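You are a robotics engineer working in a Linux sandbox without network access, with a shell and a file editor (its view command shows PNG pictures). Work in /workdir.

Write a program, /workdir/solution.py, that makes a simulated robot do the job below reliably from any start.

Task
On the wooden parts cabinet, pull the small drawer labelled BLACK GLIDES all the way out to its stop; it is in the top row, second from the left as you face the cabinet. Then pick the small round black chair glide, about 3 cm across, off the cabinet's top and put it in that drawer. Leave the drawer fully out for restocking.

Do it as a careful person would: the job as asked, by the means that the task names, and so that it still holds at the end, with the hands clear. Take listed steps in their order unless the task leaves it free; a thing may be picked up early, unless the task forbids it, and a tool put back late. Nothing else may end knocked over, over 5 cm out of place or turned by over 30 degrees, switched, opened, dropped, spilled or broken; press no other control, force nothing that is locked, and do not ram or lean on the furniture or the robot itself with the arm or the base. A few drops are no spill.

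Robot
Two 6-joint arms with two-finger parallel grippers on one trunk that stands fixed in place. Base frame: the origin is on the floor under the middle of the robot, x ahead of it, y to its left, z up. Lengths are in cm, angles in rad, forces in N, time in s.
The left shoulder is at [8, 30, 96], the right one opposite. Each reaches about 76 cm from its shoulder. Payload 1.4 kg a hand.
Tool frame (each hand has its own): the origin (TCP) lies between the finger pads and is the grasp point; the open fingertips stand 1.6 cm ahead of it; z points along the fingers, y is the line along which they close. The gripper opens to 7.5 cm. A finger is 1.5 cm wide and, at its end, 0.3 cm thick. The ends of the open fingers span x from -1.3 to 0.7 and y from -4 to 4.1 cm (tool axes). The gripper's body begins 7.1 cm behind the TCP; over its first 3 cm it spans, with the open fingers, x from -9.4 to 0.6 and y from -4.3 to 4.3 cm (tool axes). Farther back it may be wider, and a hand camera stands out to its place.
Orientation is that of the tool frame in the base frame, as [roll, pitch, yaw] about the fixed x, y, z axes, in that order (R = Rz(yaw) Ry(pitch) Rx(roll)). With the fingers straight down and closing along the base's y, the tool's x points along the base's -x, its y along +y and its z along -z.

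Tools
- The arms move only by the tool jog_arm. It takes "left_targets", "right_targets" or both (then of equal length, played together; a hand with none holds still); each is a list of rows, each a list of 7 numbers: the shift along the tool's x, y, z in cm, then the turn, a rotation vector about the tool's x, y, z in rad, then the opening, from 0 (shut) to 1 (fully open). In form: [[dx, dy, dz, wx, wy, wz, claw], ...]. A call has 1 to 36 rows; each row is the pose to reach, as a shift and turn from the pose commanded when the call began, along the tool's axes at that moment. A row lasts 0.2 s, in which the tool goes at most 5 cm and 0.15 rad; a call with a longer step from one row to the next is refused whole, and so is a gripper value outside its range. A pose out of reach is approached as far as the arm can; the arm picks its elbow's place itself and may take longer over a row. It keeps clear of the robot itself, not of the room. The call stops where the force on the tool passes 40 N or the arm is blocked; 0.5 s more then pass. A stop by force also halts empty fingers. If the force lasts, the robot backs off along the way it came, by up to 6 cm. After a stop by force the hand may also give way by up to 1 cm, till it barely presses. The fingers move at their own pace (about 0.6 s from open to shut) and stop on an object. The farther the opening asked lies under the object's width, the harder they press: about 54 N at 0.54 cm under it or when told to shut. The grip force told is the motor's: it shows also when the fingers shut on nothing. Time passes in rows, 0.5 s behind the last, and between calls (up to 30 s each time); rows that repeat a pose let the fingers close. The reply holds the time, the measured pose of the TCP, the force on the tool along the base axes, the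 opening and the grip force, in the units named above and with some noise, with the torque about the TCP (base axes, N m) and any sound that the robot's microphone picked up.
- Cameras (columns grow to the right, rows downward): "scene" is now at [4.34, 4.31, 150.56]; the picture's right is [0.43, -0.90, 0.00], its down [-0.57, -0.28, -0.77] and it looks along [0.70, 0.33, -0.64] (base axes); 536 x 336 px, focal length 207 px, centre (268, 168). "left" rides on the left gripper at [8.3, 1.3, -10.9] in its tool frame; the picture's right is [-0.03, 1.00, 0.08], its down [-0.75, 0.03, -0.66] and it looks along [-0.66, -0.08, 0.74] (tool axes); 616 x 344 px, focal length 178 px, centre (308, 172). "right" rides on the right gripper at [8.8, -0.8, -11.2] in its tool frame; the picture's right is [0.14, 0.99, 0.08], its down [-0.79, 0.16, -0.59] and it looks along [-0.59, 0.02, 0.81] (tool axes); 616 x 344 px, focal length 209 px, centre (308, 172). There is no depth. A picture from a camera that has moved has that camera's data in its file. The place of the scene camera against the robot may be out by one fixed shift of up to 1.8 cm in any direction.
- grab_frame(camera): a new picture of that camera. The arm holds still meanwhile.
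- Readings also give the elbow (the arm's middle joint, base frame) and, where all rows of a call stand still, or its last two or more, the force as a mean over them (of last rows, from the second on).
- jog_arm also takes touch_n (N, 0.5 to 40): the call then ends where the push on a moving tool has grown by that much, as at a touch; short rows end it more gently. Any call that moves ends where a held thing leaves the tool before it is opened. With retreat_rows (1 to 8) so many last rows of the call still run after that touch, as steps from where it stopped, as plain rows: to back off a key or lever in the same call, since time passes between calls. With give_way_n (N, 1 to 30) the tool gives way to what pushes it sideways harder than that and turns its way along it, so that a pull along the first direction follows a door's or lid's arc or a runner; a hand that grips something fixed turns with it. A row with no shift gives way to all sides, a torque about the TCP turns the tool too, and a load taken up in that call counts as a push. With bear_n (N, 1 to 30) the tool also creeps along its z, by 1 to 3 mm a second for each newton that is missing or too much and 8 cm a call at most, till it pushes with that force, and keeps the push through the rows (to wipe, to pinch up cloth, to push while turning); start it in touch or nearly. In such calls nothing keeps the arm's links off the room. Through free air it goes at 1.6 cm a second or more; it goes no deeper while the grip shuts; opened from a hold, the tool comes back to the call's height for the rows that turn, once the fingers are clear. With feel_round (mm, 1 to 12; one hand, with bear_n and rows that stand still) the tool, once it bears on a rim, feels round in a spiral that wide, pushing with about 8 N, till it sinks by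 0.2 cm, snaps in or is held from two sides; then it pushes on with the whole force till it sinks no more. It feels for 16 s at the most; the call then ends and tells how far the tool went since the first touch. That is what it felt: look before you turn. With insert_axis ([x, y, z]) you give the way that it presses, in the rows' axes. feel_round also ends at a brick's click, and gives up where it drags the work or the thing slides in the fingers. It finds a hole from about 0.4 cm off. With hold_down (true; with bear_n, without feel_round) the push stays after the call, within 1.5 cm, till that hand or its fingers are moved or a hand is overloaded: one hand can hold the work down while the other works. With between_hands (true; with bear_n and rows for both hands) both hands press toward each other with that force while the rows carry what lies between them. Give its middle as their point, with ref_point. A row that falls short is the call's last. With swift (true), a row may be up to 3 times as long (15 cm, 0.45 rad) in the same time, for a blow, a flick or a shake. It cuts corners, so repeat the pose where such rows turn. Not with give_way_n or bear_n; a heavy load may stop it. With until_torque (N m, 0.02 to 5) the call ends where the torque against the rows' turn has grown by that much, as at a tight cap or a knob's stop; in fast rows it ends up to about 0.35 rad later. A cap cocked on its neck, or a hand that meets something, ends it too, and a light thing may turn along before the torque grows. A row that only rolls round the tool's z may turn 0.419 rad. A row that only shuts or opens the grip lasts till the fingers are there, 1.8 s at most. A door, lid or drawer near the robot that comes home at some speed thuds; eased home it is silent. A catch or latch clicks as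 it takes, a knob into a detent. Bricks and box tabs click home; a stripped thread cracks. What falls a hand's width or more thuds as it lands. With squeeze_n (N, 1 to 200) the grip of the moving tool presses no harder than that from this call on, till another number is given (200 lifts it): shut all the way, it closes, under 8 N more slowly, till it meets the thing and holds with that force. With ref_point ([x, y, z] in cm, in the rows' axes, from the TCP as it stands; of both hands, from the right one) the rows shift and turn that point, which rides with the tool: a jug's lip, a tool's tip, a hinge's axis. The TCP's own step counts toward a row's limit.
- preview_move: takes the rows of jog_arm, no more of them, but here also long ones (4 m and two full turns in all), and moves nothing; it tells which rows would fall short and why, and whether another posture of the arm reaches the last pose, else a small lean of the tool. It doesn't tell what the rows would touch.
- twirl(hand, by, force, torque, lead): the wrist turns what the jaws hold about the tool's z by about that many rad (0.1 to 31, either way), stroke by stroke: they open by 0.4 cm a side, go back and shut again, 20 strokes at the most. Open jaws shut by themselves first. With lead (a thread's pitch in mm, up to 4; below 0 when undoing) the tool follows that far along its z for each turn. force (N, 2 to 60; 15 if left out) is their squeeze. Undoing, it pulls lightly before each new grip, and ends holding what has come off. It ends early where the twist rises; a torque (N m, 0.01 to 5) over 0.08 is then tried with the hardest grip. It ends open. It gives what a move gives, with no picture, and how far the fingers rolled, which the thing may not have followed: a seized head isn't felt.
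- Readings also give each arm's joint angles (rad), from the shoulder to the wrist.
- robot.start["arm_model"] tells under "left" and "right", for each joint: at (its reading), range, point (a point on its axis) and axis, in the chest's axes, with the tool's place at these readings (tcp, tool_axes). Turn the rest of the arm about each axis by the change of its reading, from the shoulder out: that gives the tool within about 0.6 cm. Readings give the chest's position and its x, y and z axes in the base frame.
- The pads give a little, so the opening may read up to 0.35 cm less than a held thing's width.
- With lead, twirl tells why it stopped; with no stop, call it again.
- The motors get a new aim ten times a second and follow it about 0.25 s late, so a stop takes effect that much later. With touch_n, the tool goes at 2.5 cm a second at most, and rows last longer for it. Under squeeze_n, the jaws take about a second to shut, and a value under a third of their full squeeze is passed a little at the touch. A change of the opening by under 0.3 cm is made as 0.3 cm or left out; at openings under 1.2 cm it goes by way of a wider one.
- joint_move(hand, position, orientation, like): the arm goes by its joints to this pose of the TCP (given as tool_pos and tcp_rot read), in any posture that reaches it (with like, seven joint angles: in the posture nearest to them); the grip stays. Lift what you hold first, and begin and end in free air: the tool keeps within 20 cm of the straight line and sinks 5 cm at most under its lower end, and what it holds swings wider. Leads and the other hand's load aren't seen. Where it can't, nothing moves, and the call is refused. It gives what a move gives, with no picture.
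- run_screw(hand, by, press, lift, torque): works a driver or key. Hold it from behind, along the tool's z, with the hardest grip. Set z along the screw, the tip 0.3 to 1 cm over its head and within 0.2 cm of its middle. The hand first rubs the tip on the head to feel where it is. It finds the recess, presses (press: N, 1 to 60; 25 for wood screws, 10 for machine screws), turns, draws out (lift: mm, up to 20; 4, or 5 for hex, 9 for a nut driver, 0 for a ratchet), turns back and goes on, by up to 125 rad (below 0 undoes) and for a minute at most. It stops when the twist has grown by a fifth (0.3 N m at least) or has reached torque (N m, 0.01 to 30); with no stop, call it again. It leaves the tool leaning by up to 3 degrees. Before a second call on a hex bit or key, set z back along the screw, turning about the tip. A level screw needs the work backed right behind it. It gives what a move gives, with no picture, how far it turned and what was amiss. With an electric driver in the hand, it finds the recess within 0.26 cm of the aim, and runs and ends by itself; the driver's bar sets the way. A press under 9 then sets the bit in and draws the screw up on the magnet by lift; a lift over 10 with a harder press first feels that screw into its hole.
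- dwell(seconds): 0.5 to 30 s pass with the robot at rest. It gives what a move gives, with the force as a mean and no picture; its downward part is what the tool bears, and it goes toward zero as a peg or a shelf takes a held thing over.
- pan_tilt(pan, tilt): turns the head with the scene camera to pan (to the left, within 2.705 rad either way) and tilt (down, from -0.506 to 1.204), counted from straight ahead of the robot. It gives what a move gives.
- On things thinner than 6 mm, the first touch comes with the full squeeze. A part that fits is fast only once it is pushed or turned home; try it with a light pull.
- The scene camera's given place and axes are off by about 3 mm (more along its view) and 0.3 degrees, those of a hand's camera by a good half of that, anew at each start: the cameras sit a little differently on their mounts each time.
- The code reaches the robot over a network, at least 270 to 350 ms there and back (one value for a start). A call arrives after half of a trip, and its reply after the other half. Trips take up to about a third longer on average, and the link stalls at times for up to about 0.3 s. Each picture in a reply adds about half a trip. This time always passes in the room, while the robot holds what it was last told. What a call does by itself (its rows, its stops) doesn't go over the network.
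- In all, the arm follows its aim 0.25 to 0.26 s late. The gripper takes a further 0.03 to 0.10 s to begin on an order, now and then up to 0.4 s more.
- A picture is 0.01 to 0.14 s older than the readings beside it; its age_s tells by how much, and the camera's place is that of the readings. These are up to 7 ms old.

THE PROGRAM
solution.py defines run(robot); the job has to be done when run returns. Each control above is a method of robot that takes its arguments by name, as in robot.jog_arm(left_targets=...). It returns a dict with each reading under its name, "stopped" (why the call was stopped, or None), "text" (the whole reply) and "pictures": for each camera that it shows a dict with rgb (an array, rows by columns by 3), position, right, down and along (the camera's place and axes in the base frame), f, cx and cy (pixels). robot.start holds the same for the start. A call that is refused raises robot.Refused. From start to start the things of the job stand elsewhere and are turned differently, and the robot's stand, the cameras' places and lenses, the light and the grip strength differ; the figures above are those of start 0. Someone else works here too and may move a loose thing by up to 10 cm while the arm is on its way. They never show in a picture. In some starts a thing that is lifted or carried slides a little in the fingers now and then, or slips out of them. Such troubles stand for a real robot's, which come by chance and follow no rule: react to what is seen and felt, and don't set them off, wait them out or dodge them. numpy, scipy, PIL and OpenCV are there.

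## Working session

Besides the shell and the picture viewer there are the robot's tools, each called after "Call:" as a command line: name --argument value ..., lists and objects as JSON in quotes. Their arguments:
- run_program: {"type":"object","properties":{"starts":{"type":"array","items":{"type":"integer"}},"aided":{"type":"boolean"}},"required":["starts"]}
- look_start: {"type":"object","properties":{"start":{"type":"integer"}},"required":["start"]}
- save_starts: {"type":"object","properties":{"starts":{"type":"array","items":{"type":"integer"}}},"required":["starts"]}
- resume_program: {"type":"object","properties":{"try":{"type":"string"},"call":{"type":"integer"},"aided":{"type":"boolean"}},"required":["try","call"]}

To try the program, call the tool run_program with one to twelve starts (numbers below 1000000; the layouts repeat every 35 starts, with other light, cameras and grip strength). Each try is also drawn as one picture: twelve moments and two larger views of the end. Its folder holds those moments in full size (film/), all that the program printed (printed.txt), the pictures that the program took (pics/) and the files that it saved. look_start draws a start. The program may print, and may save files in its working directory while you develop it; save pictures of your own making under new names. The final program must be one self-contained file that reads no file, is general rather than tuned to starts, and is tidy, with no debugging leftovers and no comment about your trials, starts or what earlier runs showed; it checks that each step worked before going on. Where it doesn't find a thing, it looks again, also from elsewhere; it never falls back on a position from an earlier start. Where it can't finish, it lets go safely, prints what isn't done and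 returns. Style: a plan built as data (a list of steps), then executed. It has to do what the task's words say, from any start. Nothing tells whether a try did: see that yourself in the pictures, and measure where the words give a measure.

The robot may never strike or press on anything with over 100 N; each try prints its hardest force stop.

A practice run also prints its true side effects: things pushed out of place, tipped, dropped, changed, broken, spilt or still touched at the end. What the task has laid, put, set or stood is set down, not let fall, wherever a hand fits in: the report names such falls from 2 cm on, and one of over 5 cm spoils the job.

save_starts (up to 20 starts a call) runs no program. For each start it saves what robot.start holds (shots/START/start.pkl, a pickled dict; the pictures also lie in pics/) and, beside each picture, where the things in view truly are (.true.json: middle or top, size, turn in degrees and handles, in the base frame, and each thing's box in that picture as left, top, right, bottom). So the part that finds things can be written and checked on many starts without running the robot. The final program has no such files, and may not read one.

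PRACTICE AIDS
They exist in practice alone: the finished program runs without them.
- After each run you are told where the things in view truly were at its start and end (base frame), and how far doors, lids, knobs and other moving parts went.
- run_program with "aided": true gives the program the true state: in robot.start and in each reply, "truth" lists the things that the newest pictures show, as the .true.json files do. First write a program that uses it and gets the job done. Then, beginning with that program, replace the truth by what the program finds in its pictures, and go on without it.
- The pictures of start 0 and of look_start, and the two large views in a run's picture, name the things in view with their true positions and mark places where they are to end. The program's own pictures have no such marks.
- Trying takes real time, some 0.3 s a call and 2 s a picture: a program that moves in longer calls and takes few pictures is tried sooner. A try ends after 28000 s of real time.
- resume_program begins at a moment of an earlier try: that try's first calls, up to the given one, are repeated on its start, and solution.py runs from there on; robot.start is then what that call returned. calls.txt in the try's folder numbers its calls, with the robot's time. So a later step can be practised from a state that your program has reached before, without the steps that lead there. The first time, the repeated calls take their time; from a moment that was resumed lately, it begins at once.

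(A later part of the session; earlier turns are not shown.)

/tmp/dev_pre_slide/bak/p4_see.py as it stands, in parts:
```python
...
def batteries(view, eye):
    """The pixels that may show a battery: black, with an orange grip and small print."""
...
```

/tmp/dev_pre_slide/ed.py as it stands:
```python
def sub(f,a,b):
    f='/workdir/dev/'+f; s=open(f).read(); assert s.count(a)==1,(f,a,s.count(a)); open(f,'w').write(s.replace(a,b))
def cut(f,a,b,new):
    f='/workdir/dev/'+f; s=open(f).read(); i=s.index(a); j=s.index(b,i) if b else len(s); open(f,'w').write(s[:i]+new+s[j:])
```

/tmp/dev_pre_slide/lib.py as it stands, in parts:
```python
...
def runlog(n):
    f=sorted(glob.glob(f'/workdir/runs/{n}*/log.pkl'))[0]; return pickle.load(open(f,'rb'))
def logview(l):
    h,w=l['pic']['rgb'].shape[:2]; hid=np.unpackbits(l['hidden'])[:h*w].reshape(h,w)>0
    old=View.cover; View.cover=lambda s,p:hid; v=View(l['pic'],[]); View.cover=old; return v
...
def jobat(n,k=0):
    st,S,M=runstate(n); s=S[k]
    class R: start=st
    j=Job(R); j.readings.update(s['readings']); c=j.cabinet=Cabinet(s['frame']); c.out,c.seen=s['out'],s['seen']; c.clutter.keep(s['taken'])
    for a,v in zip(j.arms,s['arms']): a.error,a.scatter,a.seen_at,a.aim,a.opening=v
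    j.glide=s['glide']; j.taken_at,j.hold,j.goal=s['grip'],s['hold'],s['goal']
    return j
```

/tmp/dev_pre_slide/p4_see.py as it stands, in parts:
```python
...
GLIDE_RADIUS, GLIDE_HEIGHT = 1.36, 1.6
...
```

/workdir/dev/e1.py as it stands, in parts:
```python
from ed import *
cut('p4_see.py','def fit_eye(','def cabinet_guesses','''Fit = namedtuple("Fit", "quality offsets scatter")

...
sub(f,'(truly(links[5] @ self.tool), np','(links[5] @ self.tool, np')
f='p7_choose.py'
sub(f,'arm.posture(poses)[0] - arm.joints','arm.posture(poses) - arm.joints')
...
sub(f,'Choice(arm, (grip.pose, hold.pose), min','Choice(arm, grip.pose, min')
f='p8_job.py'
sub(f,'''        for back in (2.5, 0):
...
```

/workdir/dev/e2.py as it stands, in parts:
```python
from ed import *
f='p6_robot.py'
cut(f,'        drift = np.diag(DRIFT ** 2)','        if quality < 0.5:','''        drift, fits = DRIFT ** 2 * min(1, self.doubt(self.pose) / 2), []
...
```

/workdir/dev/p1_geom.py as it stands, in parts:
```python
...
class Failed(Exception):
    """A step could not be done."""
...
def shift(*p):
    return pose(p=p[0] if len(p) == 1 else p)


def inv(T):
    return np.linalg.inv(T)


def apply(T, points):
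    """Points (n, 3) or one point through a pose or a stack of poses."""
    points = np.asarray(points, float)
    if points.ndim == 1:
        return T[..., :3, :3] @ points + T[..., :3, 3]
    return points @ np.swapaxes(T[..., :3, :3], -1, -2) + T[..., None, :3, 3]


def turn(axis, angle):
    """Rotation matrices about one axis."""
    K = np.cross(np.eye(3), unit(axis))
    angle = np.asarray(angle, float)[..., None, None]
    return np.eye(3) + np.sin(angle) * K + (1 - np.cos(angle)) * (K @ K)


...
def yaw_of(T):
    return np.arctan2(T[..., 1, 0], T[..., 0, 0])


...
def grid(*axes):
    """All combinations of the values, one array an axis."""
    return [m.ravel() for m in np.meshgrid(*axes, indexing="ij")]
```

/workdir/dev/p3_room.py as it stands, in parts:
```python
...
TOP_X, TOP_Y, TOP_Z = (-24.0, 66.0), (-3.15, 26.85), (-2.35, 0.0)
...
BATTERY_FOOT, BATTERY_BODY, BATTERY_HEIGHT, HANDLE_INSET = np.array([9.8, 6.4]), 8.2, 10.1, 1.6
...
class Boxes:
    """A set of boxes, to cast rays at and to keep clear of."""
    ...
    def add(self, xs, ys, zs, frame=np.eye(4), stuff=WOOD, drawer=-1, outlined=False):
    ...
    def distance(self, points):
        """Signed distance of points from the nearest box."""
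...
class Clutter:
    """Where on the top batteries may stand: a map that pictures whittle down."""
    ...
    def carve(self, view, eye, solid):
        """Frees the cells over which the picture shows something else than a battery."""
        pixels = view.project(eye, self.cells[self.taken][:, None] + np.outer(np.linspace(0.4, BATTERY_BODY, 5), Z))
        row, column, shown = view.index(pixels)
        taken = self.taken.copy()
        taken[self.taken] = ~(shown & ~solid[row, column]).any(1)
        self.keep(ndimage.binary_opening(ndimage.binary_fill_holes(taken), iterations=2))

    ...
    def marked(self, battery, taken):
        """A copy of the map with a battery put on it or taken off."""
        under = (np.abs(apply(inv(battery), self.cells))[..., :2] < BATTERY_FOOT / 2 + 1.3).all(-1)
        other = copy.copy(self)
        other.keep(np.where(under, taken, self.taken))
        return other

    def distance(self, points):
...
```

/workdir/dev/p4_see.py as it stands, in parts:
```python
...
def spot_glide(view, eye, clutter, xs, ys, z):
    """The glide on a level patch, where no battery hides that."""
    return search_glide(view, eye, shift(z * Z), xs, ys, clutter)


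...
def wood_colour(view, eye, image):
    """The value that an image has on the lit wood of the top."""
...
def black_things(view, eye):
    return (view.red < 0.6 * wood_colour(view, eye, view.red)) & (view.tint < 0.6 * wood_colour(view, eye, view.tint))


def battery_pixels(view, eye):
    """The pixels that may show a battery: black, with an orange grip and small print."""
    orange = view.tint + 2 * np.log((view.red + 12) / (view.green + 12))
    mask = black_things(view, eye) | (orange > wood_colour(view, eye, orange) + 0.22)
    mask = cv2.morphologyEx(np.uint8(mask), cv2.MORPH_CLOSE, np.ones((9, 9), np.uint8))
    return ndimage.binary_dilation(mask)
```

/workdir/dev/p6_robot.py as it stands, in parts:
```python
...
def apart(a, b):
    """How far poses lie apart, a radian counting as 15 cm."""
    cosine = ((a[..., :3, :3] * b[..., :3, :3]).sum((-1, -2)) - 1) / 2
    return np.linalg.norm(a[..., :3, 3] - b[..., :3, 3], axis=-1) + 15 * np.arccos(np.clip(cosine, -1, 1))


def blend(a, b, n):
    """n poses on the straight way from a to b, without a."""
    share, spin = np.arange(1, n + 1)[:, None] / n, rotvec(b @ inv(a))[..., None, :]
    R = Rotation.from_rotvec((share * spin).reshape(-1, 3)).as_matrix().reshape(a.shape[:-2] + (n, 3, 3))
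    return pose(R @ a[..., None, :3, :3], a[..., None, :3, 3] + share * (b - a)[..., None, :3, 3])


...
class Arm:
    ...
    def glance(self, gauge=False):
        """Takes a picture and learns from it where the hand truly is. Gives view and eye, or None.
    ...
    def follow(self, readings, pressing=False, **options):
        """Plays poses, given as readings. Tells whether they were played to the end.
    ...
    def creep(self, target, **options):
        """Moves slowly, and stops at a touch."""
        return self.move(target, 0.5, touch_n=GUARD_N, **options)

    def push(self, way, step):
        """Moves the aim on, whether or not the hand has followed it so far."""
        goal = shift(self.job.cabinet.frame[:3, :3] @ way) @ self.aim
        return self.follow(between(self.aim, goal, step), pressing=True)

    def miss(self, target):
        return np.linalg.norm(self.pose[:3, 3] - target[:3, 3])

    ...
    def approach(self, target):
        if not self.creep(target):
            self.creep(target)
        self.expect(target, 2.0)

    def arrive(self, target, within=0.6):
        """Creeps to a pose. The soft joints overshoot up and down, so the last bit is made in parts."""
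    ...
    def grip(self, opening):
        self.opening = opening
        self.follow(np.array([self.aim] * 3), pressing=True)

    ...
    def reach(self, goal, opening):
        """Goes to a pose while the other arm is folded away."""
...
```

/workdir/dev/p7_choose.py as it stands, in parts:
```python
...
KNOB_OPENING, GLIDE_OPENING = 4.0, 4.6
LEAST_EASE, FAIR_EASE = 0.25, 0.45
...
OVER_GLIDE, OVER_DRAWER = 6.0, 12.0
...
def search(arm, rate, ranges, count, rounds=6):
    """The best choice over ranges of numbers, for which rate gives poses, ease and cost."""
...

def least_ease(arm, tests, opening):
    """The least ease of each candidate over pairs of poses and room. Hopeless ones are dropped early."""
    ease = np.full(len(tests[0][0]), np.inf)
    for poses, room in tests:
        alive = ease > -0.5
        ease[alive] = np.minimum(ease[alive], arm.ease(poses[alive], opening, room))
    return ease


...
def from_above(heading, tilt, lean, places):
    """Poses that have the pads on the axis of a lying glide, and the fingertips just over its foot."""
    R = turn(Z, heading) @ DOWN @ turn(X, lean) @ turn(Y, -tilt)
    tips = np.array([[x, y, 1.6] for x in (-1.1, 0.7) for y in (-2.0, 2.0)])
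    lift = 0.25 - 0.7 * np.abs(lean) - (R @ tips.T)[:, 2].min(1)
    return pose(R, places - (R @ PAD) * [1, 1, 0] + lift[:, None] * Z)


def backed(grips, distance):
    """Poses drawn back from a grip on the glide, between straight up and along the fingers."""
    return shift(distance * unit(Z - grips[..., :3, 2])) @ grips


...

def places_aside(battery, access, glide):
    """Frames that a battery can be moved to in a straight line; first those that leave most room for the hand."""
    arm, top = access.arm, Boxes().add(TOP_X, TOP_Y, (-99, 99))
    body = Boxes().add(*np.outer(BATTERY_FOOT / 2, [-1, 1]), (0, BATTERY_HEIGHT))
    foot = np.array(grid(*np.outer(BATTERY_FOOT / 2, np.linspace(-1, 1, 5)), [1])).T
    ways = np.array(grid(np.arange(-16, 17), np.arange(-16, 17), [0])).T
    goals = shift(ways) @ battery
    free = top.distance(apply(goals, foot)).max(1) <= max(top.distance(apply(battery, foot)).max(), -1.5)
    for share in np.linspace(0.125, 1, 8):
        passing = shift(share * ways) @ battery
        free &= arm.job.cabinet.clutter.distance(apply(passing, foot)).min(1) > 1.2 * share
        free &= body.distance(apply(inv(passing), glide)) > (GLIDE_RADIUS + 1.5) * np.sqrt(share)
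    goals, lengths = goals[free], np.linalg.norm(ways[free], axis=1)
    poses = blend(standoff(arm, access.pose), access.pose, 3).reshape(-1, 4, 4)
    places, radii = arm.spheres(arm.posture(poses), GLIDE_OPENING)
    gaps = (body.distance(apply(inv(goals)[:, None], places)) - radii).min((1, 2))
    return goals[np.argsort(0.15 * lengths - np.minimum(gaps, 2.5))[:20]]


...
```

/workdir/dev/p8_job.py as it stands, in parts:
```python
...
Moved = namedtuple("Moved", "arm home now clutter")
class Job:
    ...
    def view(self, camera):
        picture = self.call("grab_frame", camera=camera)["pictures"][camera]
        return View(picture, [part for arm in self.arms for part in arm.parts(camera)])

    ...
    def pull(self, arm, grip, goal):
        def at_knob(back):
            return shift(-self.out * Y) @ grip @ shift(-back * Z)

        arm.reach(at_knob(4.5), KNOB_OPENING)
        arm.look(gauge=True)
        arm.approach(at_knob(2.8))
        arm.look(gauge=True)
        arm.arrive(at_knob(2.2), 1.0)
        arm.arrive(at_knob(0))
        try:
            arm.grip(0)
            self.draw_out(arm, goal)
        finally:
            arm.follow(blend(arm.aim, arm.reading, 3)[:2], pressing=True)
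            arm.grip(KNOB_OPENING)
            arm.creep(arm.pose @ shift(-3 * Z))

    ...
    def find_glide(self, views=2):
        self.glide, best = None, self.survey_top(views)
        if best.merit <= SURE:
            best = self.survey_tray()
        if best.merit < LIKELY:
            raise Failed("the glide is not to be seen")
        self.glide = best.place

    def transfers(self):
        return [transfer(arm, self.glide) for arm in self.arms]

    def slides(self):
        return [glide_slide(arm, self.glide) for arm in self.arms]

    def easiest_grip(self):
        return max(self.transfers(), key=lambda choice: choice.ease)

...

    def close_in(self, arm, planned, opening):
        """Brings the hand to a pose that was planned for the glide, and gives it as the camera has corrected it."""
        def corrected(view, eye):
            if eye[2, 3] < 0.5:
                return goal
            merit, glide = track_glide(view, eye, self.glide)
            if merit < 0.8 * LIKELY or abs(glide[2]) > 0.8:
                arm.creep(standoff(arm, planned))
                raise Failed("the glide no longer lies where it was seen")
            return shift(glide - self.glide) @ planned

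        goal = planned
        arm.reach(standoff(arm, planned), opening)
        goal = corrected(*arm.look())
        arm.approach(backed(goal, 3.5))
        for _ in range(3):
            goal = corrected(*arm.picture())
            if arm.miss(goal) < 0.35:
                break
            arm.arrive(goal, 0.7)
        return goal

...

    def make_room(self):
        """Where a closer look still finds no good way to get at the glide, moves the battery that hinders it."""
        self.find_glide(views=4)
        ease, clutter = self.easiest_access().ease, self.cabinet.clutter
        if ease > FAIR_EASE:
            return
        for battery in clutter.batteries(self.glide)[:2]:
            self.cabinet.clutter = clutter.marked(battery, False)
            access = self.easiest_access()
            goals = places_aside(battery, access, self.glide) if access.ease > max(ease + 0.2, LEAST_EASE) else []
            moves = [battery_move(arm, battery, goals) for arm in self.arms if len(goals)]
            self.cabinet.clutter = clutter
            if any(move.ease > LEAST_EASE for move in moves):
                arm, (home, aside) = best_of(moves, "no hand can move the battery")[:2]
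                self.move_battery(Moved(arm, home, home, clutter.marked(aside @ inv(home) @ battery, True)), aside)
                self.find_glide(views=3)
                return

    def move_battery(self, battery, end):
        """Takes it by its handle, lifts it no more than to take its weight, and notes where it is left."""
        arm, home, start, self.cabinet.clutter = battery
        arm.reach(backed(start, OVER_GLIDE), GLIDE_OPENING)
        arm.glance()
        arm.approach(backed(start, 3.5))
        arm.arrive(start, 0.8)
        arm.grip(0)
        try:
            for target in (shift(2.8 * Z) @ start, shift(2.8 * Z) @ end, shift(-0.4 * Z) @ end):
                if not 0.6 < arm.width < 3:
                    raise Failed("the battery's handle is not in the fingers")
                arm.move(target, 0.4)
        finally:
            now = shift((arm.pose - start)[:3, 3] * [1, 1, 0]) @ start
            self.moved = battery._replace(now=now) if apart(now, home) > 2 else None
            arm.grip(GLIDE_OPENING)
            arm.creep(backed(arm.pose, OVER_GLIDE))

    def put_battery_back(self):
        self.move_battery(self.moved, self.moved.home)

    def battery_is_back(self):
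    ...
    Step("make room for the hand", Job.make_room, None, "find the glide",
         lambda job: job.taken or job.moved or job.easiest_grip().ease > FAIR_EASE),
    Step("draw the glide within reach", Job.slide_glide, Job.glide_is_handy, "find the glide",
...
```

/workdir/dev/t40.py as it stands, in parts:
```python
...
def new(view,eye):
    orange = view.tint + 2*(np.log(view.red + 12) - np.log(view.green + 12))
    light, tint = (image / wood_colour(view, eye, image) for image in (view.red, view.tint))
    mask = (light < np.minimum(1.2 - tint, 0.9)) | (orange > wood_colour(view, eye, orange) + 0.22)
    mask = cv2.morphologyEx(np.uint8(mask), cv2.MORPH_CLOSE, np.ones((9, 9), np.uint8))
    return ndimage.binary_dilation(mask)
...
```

```bash
cd /workdir/dev; python3 - <<'E'
from ed import *
sub('p4_see.py','''    mask = black_things(view, eye) | (orange > wood_colour(view, eye, orange) + 0.22)
''','''    light, tint = (image / wood_colour(view, eye, image) for image in (view.red, view.tint))
    mask = (light < np.minimum(1.2 - tint, 0.9)) | (orange > wood_colour(view, eye, orange) + 0.22)
''')
sub('p4_see.py','black, with an orange grip and small print','black or a glaring grey, with an orange handle and small print')
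cut('p7_choose.py','def places_aside',None,'''def places_aside(battery, others, glide):
    """Frames that a battery can be drawn to in a straight line, the nearest first."""
    top = Boxes().add(TOP_X, TOP_Y, (-99, 99))
    body = Boxes().add(*np.outer(BATTERY_FOOT / 2, [-1, 1]), (0, BATTERY_HEIGHT))
    foot = np.array(grid(*np.outer(BATTERY_FOOT / 2, np.linspace(-1, 1, 5)), [1])).T
    length, bearing = grid([7, 10, 14], np.arange(12) * np.pi / 6)
    ways = turn(Z, bearing)[:, :, 0] * length[:, None]
    goals = shift(ways) @ battery
    free = top.distance(apply(goals, foot)).max(1) <= max(top.distance(apply(battery, foot)).max(), -1.5)
    for share in np.linspace(0.125, 1, 8):
        passing = shift(share * ways) @ battery
        free &= others.distance(apply(passing, foot)).min(1) > 1.2 * share
        free &= body.distance(apply(inv(passing), glide)) > (GLIDE_RADIUS + 1.5) * np.sqrt(share)
    return goals[free]


def battery_move(arm, battery, goal):
    """A grip on a battery's handle, where it stands and at the goal."""
    room = arm.room()

    def rate(flip, tilt, lean):
        heading = yaw_of(battery) + np.pi * (flip > 0)
        start = from_above(heading, tilt, lean, apply(battery, (BATTERY_BODY + 0.1) * Z))
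        end = goal @ inv(battery) @ start
        tests = [(backed(poses, back), room) for back in (0, OVER_GLIDE) for poses in (start, end)]
        return np.stack([start, end], 1), least_ease(arm, tests, GLIDE_OPENING), tilt ** 2 + 20 * lean ** 2

    return search(arm, rate, [(-1, 1), (-0.3, 1.2), (-0.1, 0.1)], 1500)


''')
sub('p7_choose.py','''def least_ease(''','''def easiest(choices):
    return max(choices, key=lambda choice: choice.ease)


def least_ease(''')
cut('p8_job.py','    def easiest_grip','    def close_in','''    def access(self):
        """How easily the glide can be gripped or slid."""
        return easiest(self.transfers() + self.slides()).ease

    def lies_well(self):
        """Whether the glide is fairly easy to grip, or at least easier to grip than to slide."""
        ease = easiest(self.transfers()).ease
        return ease > FAIR_EASE or ease > easiest(self.slides()).ease

''')
sub('p8_job.py','job.easiest_grip().ease','easiest(job.transfers()).ease')
cut('p8_job.py','    def make_room(self):','    def put_battery_back','''    def make_room(self):
        """Where a closer look still finds no good way to get at the glide, moves the battery that hinders it."""
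        self.find_glide(views=4)
        ease, clutter = self.access(), self.cabinet.clutter
        if ease > FAIR_EASE:
            return
        remedy = next(self.remedies(clutter, max(ease + 0.2, FAIR_EASE)), None)
        self.cabinet.clutter = clutter
        if remedy:
            self.move_battery(*remedy)
            self.find_glide(views=4)

    def remedies(self, clutter, ease):
        """Tries out on the map which moves of a battery would give that easy an access to the glide."""
        for battery in clutter.batteries(self.glide)[:2]:
            self.cabinet.clutter = others = clutter.marked(battery, False)
            for goal in places_aside(battery, others, self.glide) if self.access() > ease else ():
                self.cabinet.clutter = others
                move = easiest([battery_move(arm, battery, goal) for arm in self.arms])
                self.cabinet.clutter = others.marked(goal, True)
                if move.ease > LEAST_EASE and self.access() > ease:
                    home, aside = move.pose
                    yield Moved(move.arm, home, home, clutter.marked(goal, True)), aside

    def move_battery(self, battery, end):
        """Draws it by its handle, which bears a part of its weight, and notes where it is left."""
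        arm, home, start, self.cabinet.clutter = battery
        arm.reach(backed(start, OVER_GLIDE), GLIDE_OPENING)
        arm.glance()
        arm.approach(backed(start, 3.5))
        arm.arrive(start, 0.8)
        arm.grip(0)
        arm.push(1.5 * Z, 0.4)
        try:
            for _ in range(2):
                if not 0.6 < arm.width < 3:
                    raise Failed("the battery's handle is not in the fingers")
                arm.push((end - arm.pose)[:3, 3] * [1, 1, 0], 0.4)
        finally:
            arm.relax()
            now = shift((arm.pose - start)[:3, 3] * [1, 1, 0]) @ start
            self.moved = battery._replace(now=now) if apart(now, home) > 2 else None
            arm.grip(GLIDE_OPENING)
            arm.creep(backed(now, OVER_GLIDE))

''')
sub('p8_job.py',"arm.follow(blend(arm.aim, arm.reading, 3)[:2], pressing=True)","arm.relax()")
sub('p6_robot.py','''    def miss(self, target):''','''    def relax(self):
        """Takes most of the strain off a hand that holds something fixed or heavy."""
        self.follow(blend(self.aim, self.reading, 3)[:2], pressing=True)

    def miss(self, target):''')
E
./mk.sh; cat > t42.py <<'E'
from lib import *
for run,idx in (('027_start50',[8,9,10,11]),('027_start120',[7,8,9,10]),('027_start15',[7,8,9,10])):
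    j=jobat(run,0); j.glide=np.array([-11.9,17,0]); st,L=runlog(run); c=Clutter()
    for i in idx: v=logview(L[i]); c.carve(v,L[i]['eye'],battery_pixels(v,L[i]['eye']))
    j.cabinet.clutter=c; t=time.time(); print([(b[:2,3].round(1),round(yaw_of(b),2)) for b in c.batteries(j.glide)],[round(spot_glide(logview(L[i]),L[i]['eye'],c,(-24,13),TOP_Y,0).merit,2) for i in idx]); print(j.access())
    r=next(j.remedies(c,.45),None); print(r and r[1][:3,3], j.access(), time.time()-t)
E
python3 t42.py
```

```text
built
[(array([-10.3,   7.5]), np.float64(1.41))] [np.float32(0.36), np.float32(0.58), np.float32(0.83), np.float32(0.42)]
-0.6644705432790106
[-4.38247696 10.30217246  9.91285324] 0.7831198872610137 15.34403109550476
[(array([-10. ,   7.6]), np.float64(1.37)), (array([4.7, 9.1]), np.float64(1.57))] [np.float32(0.61), np.float32(0.53), np.float32(0.83), np.float32(0.47)]
-0.7002922273540746
[-4.12583069 10.40686916  9.91434265] 1.2295879066879252 15.300739288330078
[(array([-10.2,   7.5]), np.float64(1.41))] [np.float32(0.35), np.float32(0.86), np.float32(0.56), np.float32(0.78)]
-0.440311498341661
[-4.29250333 10.26648256  9.90901668] 1.2194228903485096 14.8190758228302
```

Call:
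run_program --starts '[15,50,85,120,155]'

```text
start 15: the program ran to its end; ended at 467 s after 155 calls; force stops 0; side effects: none; picture: runs/028_start15/film.png
truly, at the start (base frame, cm): black glides drawer middle [64.9, -0.1, 88.0], slid to 0.0 (shut 0.0, open 16.4); speaker battery middle [60.9, 10.7, 101.2], turned -104.0 degrees; white glides drawer middle [66.1, 13.9, 88.0], slid to 0.0 (shut 0.0, open 16.4); grey glides drawer middle [62.5, -28.0, 88.0], slid to 0.0 (shut 0.0, open 16.4); beech plugs ten drawer middle [66.1, 13.9, 79.5], slid to 0.0 (shut 0.0, open 16.4); beige glides drawer middle [61.4, -41.9, 88.0], slid to 0.0 (shut 0.0, open 16.4); beech plugs sixteen drawer middle [62.5, -28.0, 79.5], slid to 0.0 (shut 0.0, open 16.4); beech knobs twenty-five drawer middle [59.6, -27.7, 71.0], slid to 3.0 (shut 0.0, open 16.4); beech keys sixty drawer middle [63.5, 14.1, 71.0], slid to 2.56 (shut 0.0, open 16.4); beech keys forty drawer middle [61.4, -41.9, 79.5], slid to 0.0 (shut 0.0, open 16.4); speaker battery middle [60.0, -17.2, 101.2], turned -95.0 degrees; brown glides drawer middle [61.1, -13.8, 88.0], slid to 2.65 (shut 0.0, open 16.4); beech knobs thirty drawer middle [58.6, -41.7, 71.0], slid to 2.78 (shut 0.0, open 16.4); twenty-five millimetre beech knob middle [60.5, -27.8, 70.4], turned -100.0 degrees; battery charger middle [60.6, -48.0, 99.0], turned -95.0 degrees; six millimetre beech shim middle [58.2, 14.6, 60.8], turned -97.0 degrees
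truly, at the end (base frame, cm): black glides drawer middle [48.6, 1.3, 88.0], slid to 16.39 (shut 0.0, open 16.4); felt glide middle [44.5, 0.2, 86.8], turned 155.0 degrees; cab a top [49.6, 1.2, 86.0], turned -95.0 degrees
truly, parts that move: black glides drawer slides from 0 (shut) to 164 (open) mm: 0 at the start, 0 to 164 on the way, 163.9 at the end; white glides drawer slides from 0 (shut) to 164 (open) mm: 0 at the start, 0 to 0 on the way, 0 at the end; grey glides drawer slides from 0 (shut) to 164 (open) mm: 0 at the start, 0 to 0 on the way, 0 at the end; beech plugs ten drawer slides from 0 (shut) to 164 (open) mm: 0 at the start, 0 to 0 on the way, 0 at the end; beige glides drawer slides from 0 (shut) to 164 (open) mm: 0 at the start, 0 to 0 on the way, 0 at the end; beech plugs sixteen drawer slides from 0 (shut) to 164 (open) mm: 0 at the start, 0 to 0 on the way, 0 at the end; beech knobs twenty-five drawer slides from 0 (shut) to 164 (open) mm: 30 at the start, 30 to 30 on the way, 30 at the end; beech keys sixty drawer slides from 0 (shut) to 164 (open) mm: 25.6 at the start, 25.6 to 25.6 on the way, 25.6 at the end
Done: the glide lies in the drawer, and the drawer is fully out.

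start 50: the program ran to its end; ended at 422 s after 139 calls; force stops 0; side effects: none; picture: runs/028_start50/film.png
truly, at the start (base frame, cm): black glides drawer middle [64.9, -0.1, 88.0], slid to 0.0 (shut 0.0, open 16.4); felt glide middle [70.6, 11.5, 96.9], turned -171.0 degrees; twenty-five millimetre beech knob middle [54.7, -27.3, 70.4], turned -98.0 degrees; speaker battery middle [60.9, 10.7, 101.2], turned -104.0 degrees; white glides drawer middle [66.1, 13.9, 88.0], slid to 0.0 (shut 0.0, open 16.4); grey glides drawer middle [62.5, -28.0, 88.0], slid to 0.0 (shut 0.0, open 16.4); beech plugs ten drawer middle [66.1, 13.9, 79.5], slid to 0.0 (shut 0.0, open 16.4); beige glides drawer middle [61.4, -41.9, 88.0], slid to 0.0 (shut 0.0, open 16.4); beech plugs sixteen drawer middle [62.5, -28.0, 79.5], slid to 0.0 (shut 0.0, open 16.4); beech knobs twenty-five drawer middle [59.6, -27.7, 71.0], slid to 3.0 (shut 0.0, open 16.4); beech keys forty drawer middle [61.4, -41.9, 79.5], slid to 0.0 (shut 0.0, open 16.4); speaker battery middle [60.0, -17.2, 101.2], turned -95.0 degrees; beech keys sixty drawer middle [63.5, 14.1, 71.0], slid to 2.56 (shut 0.0, open 16.4); brown glides drawer middle [61.1, -13.8, 88.0], slid to 2.65 (shut 0.0, open 16.4); beech knobs thirty drawer middle [58.6, -41.7, 71.0], slid to 2.78 (shut 0.0, open 16.4); twenty-five millimetre beech knob middle [60.5, -27.8, 70.4], turned -100.0 degrees
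truly, at the end (base frame, cm): black glides drawer middle [48.6, 1.3, 88.0], slid to 16.4 (shut 0.0, open 16.4); felt glide middle [45.2, 0.4, 86.8], turned 115.0 degrees; cab a top [49.6, 1.2, 86.0], turned -95.0 degrees; speaker battery middle [60.0, -17.2, 101.2], turned -95.0 degrees
truly, parts that move: black glides drawer slides from 0 (shut) to 164 (open) mm: 0 at the start, 0 to 164 on the way, 164 at the end; white glides drawer slides from 0 (shut) to 164 (open) mm: 0 at the start, 0 to 0 on the way, 0 at the end; grey glides drawer slides from 0 (shut) to 164 (open) mm: 0 at the start, 0 to 0 on the way, 0 at the end; beech plugs ten drawer slides from 0 (shut) to 164 (open) mm: 0 at the start, 0 to 0 on the way, 0 at the end; beige glides drawer slides from 0 (shut) to 164 (open) mm: 0 at the start, 0 to 0 on the way, 0 at the end; beech plugs sixteen drawer slides from 0 (shut) to 164 (open) mm: 0 at the start, 0 to 0 on the way, 0 at the end; beech knobs twenty-five drawer slides from 0 (shut) to 164 (open) mm: 30 at the start, 30 to 30 on the way, 30 at the end; beech keys forty drawer slides from 0 (shut) to 164 (open) mm: 0 at the start, 0 to 0 on the way, 0 at the end
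draw the glide within reach: the glide no longer lies where it was seen
Done: the glide lies in the drawer, and the drawer is fully out.

start 85: the program ran to its end; ended at 552 s after 177 calls; force stops 0; side effects: none; picture: runs/028_start85/film.png
truly, at the start (base frame, cm): black glides drawer middle [64.9, -0.1, 88.0], slid to 0.0 (shut 0.0, open 16.4); twenty-five millimetre beech knob middle [54.7, -27.3, 70.4], turned -98.0 degrees; speaker battery middle [60.9, 10.7, 101.2], turned -104.0 degrees; white glides drawer middle [66.1, 13.9, 88.0], slid to 0.0 (shut 0.0, open 16.4); grey glides drawer middle [62.5, -28.0, 88.0], slid to 0.0 (shut 0.0, open 16.4); beech plugs ten drawer middle [66.1, 13.9, 79.5], slid to 0.0 (shut 0.0, open 16.4); beige glides drawer middle [61.4, -41.9, 88.0], slid to 0.0 (shut 0.0, open 16.4); beech plugs sixteen drawer middle [62.5, -28.0, 79.5], slid to 0.0 (shut 0.0, open 16.4); sixty millimetre beech tenon key middle [59.5, 12.0, 69.5], turned -8.0 degrees; beech knobs twenty-five drawer middle [59.6, -27.7, 71.0], slid to 3.0 (shut 0.0, open 16.4); speaker battery middle [60.0, -17.2, 101.2], turned -95.0 degrees; beech keys forty drawer middle [61.4, -41.9, 79.5], slid to 0.0 (shut 0.0, open 16.4); beech keys sixty drawer middle [63.5, 14.1, 71.0], slid to 2.56 (shut 0.0, open 16.4); brown glides drawer middle [61.1, -13.8, 88.0], slid to 2.65 (shut 0.0, open 16.4); twenty-five millimetre beech knob middle [60.5, -27.8, 70.4], turned -100.0 degrees; beech knobs thirty drawer middle [58.6, -41.7, 71.0], slid to 2.78 (shut 0.0, open 16.4)
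truly, at the end (base frame, cm): black glides drawer middle [48.6, 1.3, 88.0], slid to 16.4 (shut 0.0, open 16.4); felt glide middle [44.8, 0.9, 86.8], turned 114.0 degrees; cab a top [49.6, 1.2, 86.0], turned -95.0 degrees; speaker battery middle [60.0, -17.2, 101.2], turned -95.0 degrees
truly, parts that move: black glides drawer slides from 0 (shut) to 164 (open) mm: 0 at the start, 0 to 164 on the way, 164 at the end; white glides drawer slides from 0 (shut) to 164 (open) mm: 0 at the start, 0 to 0 on the way, 0 at the end; grey glides drawer slides from 0 (shut) to 164 (open) mm: 0 at the start, 0 to 0 on the way, 0 at the end; beech plugs ten drawer slides from 0 (shut) to 164 (open) mm: 0 at the start, 0 to 0 on the way, 0 at the end; beige glides drawer slides from 0 (shut) to 164 (open) mm: 0 at the start, 0 to 0 on the way, 0 at the end; beech plugs sixteen drawer slides from 0 (shut) to 164 (open) mm: 0 at the start, 0 to 0 on the way, 0 at the end; beech knobs twenty-five drawer slides from 0 (shut) to 164 (open) mm: 30 at the start, 30 to 30 on the way, 30 at the end; beech keys forty drawer slides from 0 (shut) to 164 (open) mm: 0 at the start, 0 to 0 on the way, 0 at the end
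draw the glide within reach: the left hand was held up 0.9 cm from its aim
Done: the glide lies in the drawer, and the drawer is fully out.

start 120: the program ran to its end; ended at 485 s after 162 calls; force stops 0; side effects: none; picture: runs/028_start120/film.png
truly, at the start (base frame, cm): black glides drawer middle [64.9, -0.1, 88.0], slid to 0.0 (shut 0.0, open 16.4); speaker battery middle [60.9, 10.7, 101.2], turned -104.0 degrees; white glides drawer middle [66.1, 13.9, 88.0], slid to 0.0 (shut 0.0, open 16.4); grey glides drawer middle [62.5, -28.0, 88.0], slid to 0.0 (shut 0.0, open 16.4); beech plugs ten drawer middle [66.1, 13.9, 79.5], slid to 0.0 (shut 0.0, open 16.4); beige glides drawer middle [61.4, -41.9, 88.0], slid to 0.0 (shut 0.0, open 16.4); beech plugs sixteen drawer middle [62.5, -28.0, 79.5], slid to 0.0 (shut 0.0, open 16.4); beech knobs twenty-five drawer middle [59.6, -27.7, 71.0], slid to 3.0 (shut 0.0, open 16.4); beech keys sixty drawer middle [63.5, 14.1, 71.0], slid to 2.56 (shut 0.0, open 16.4); beech keys forty drawer middle [61.4, -41.9, 79.5], slid to 0.0 (shut 0.0, open 16.4); speaker battery middle [60.0, -17.2, 101.2], turned -95.0 degrees; brown glides drawer middle [61.1, -13.8, 88.0], slid to 2.65 (shut 0.0, open 16.4); beech knobs thirty drawer middle [58.6, -41.7, 71.0], slid to 2.78 (shut 0.0, open 16.4); twenty-five millimetre beech knob middle [60.5, -27.8, 70.4], turned -100.0 degrees; battery charger middle [60.6, -48.0, 99.0], turned -95.0 degrees; six millimetre beech shim middle [58.2, 14.6, 60.8], turned -97.0 degrees
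truly, at the end (base frame, cm): black glides drawer middle [48.6, 1.3, 88.0], slid to 16.39 (shut 0.0, open 16.4); felt glide middle [44.6, 2.5, 86.8], turned 153.0 degrees; cab a top [49.6, 1.2, 86.0], turned -95.0 degrees; speaker battery middle [60.0, -17.2, 101.2], turned -95.0 degrees
truly, parts that move: black glides drawer slides from 0 (shut) to 164 (open) mm: 0 at the start, 0 to 164 on the way, 163.9 at the end; white glides drawer slides from 0 (shut) to 164 (open) mm: 0 at the start, 0 to 0 on the way, 0 at the end; grey glides drawer slides from 0 (shut) to 164 (open) mm: 0 at the start, 0 to 0 on the way, 0 at the end; beech plugs ten drawer slides from 0 (shut) to 164 (open) mm: 0 at the start, 0 to 0 on the way, 0 at the end; beige glides drawer slides from 0 (shut) to 164 (open) mm: 0 at the start, 0 to 0 on the way, 0 at the end; beech plugs sixteen drawer slides from 0 (shut) to 164 (open) mm: 0 at the start, 0 to 0 on the way, 0 at the end; beech knobs twenty-five drawer slides from 0 (shut) to 164 (open) mm: 30 at the start, 30 to 30 on the way, 30 at the end; beech keys sixty drawer slides from 0 (shut) to 164 (open) mm: 25.6 at the start, 25.6 to 25.6 on the way, 25.6 at the end
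Done: the glide lies in the drawer, and the drawer is fully out.

start 155: the program ran to its end; ended at 570 s after 178 calls; force stops 0; side effects: none; picture: runs/028_start155/film.png
truly, at the start (base frame, cm): black glides drawer middle [64.9, -0.1, 88.0], slid to 0.0 (shut 0.0, open 16.4); twenty-five millimetre beech knob middle [54.7, -27.3, 70.4], turned -98.0 degrees; speaker battery middle [60.9, 10.7, 101.2], turned -104.0 degrees; white glides drawer middle [66.1, 13.9, 88.0], slid to 0.0 (shut 0.0, open 16.4); grey glides drawer middle [62.5, -28.0, 88.0], slid to 0.0 (shut 0.0, open 16.4); beech plugs ten drawer middle [66.1, 13.9, 79.5], slid to 0.0 (shut 0.0, open 16.4); beige glides drawer middle [61.4, -41.9, 88.0], slid to 0.0 (shut 0.0, open 16.4); beech plugs sixteen drawer middle [62.5, -28.0, 79.5], slid to 0.0 (shut 0.0, open 16.4); beech keys sixty drawer middle [63.5, 14.1, 71.0], slid to 2.56 (shut 0.0, open 16.4); beech knobs twenty-five drawer middle [59.6, -27.7, 71.0], slid to 3.0 (shut 0.0, open 16.4); beech keys forty drawer middle [61.4, -41.9, 79.5], slid to 0.0 (shut 0.0, open 16.4); speaker battery middle [60.0, -17.2, 101.2], turned -95.0 degrees; brown glides drawer middle [61.1, -13.8, 88.0], slid to 2.65 (shut 0.0, open 16.4); beech knobs thirty drawer middle [58.6, -41.7, 71.0], slid to 2.78 (shut 0.0, open 16.4); twenty-five millimetre beech knob middle [60.5, -27.8, 70.4], turned -100.0 degrees; battery charger middle [60.6, -48.0, 99.0], turned -95.0 degrees
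truly, at the end (base frame, cm): black glides drawer middle [48.6, 1.3, 88.0], slid to 16.4 (shut 0.0, open 16.4); felt glide middle [44.8, -0.1, 86.8], turned 117.0 degrees; cab a top [49.6, 1.2, 86.0], turned -95.0 degrees
truly, parts that move: black glides drawer slides from 0 (shut) to 164 (open) mm: 0 at the start, 0 to 164 on the way, 164 at the end; white glides drawer slides from 0 (shut) to 164 (open) mm: 0 at the start, 0 to 0 on the way, 0 at the end; grey glides drawer slides from 0 (shut) to 164 (open) mm: 0 at the start, 0 to 0 on the way, 0 at the end; beech plugs ten drawer slides from 0 (shut) to 164 (open) mm: 0 at the start, 0 to 0 on the way, 0 at the end; beige glides drawer slides from 0 (shut) to 164 (open) mm: 0 at the start, 0 to 0 on the way, 0 at the end; beech plugs sixteen drawer slides from 0 (shut) to 164 (open) mm: 0 at the start, 0 to 0 on the way, 0 at the end; beech keys sixty drawer slides from 0 (shut) to 164 (open) mm: 25.6 at the start, 25.6 to 25.6 on the way, 25.6 at the end; beech knobs twenty-five drawer slides from 0 (shut) to 164 (open) mm: 30 at the start, 30 to 30 on the way, 30 at the end
draw the glide within reach: the left hand was held up 1.6 cm from its aim
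Done: the glide lies in the drawer, and the drawer is fully out.
```

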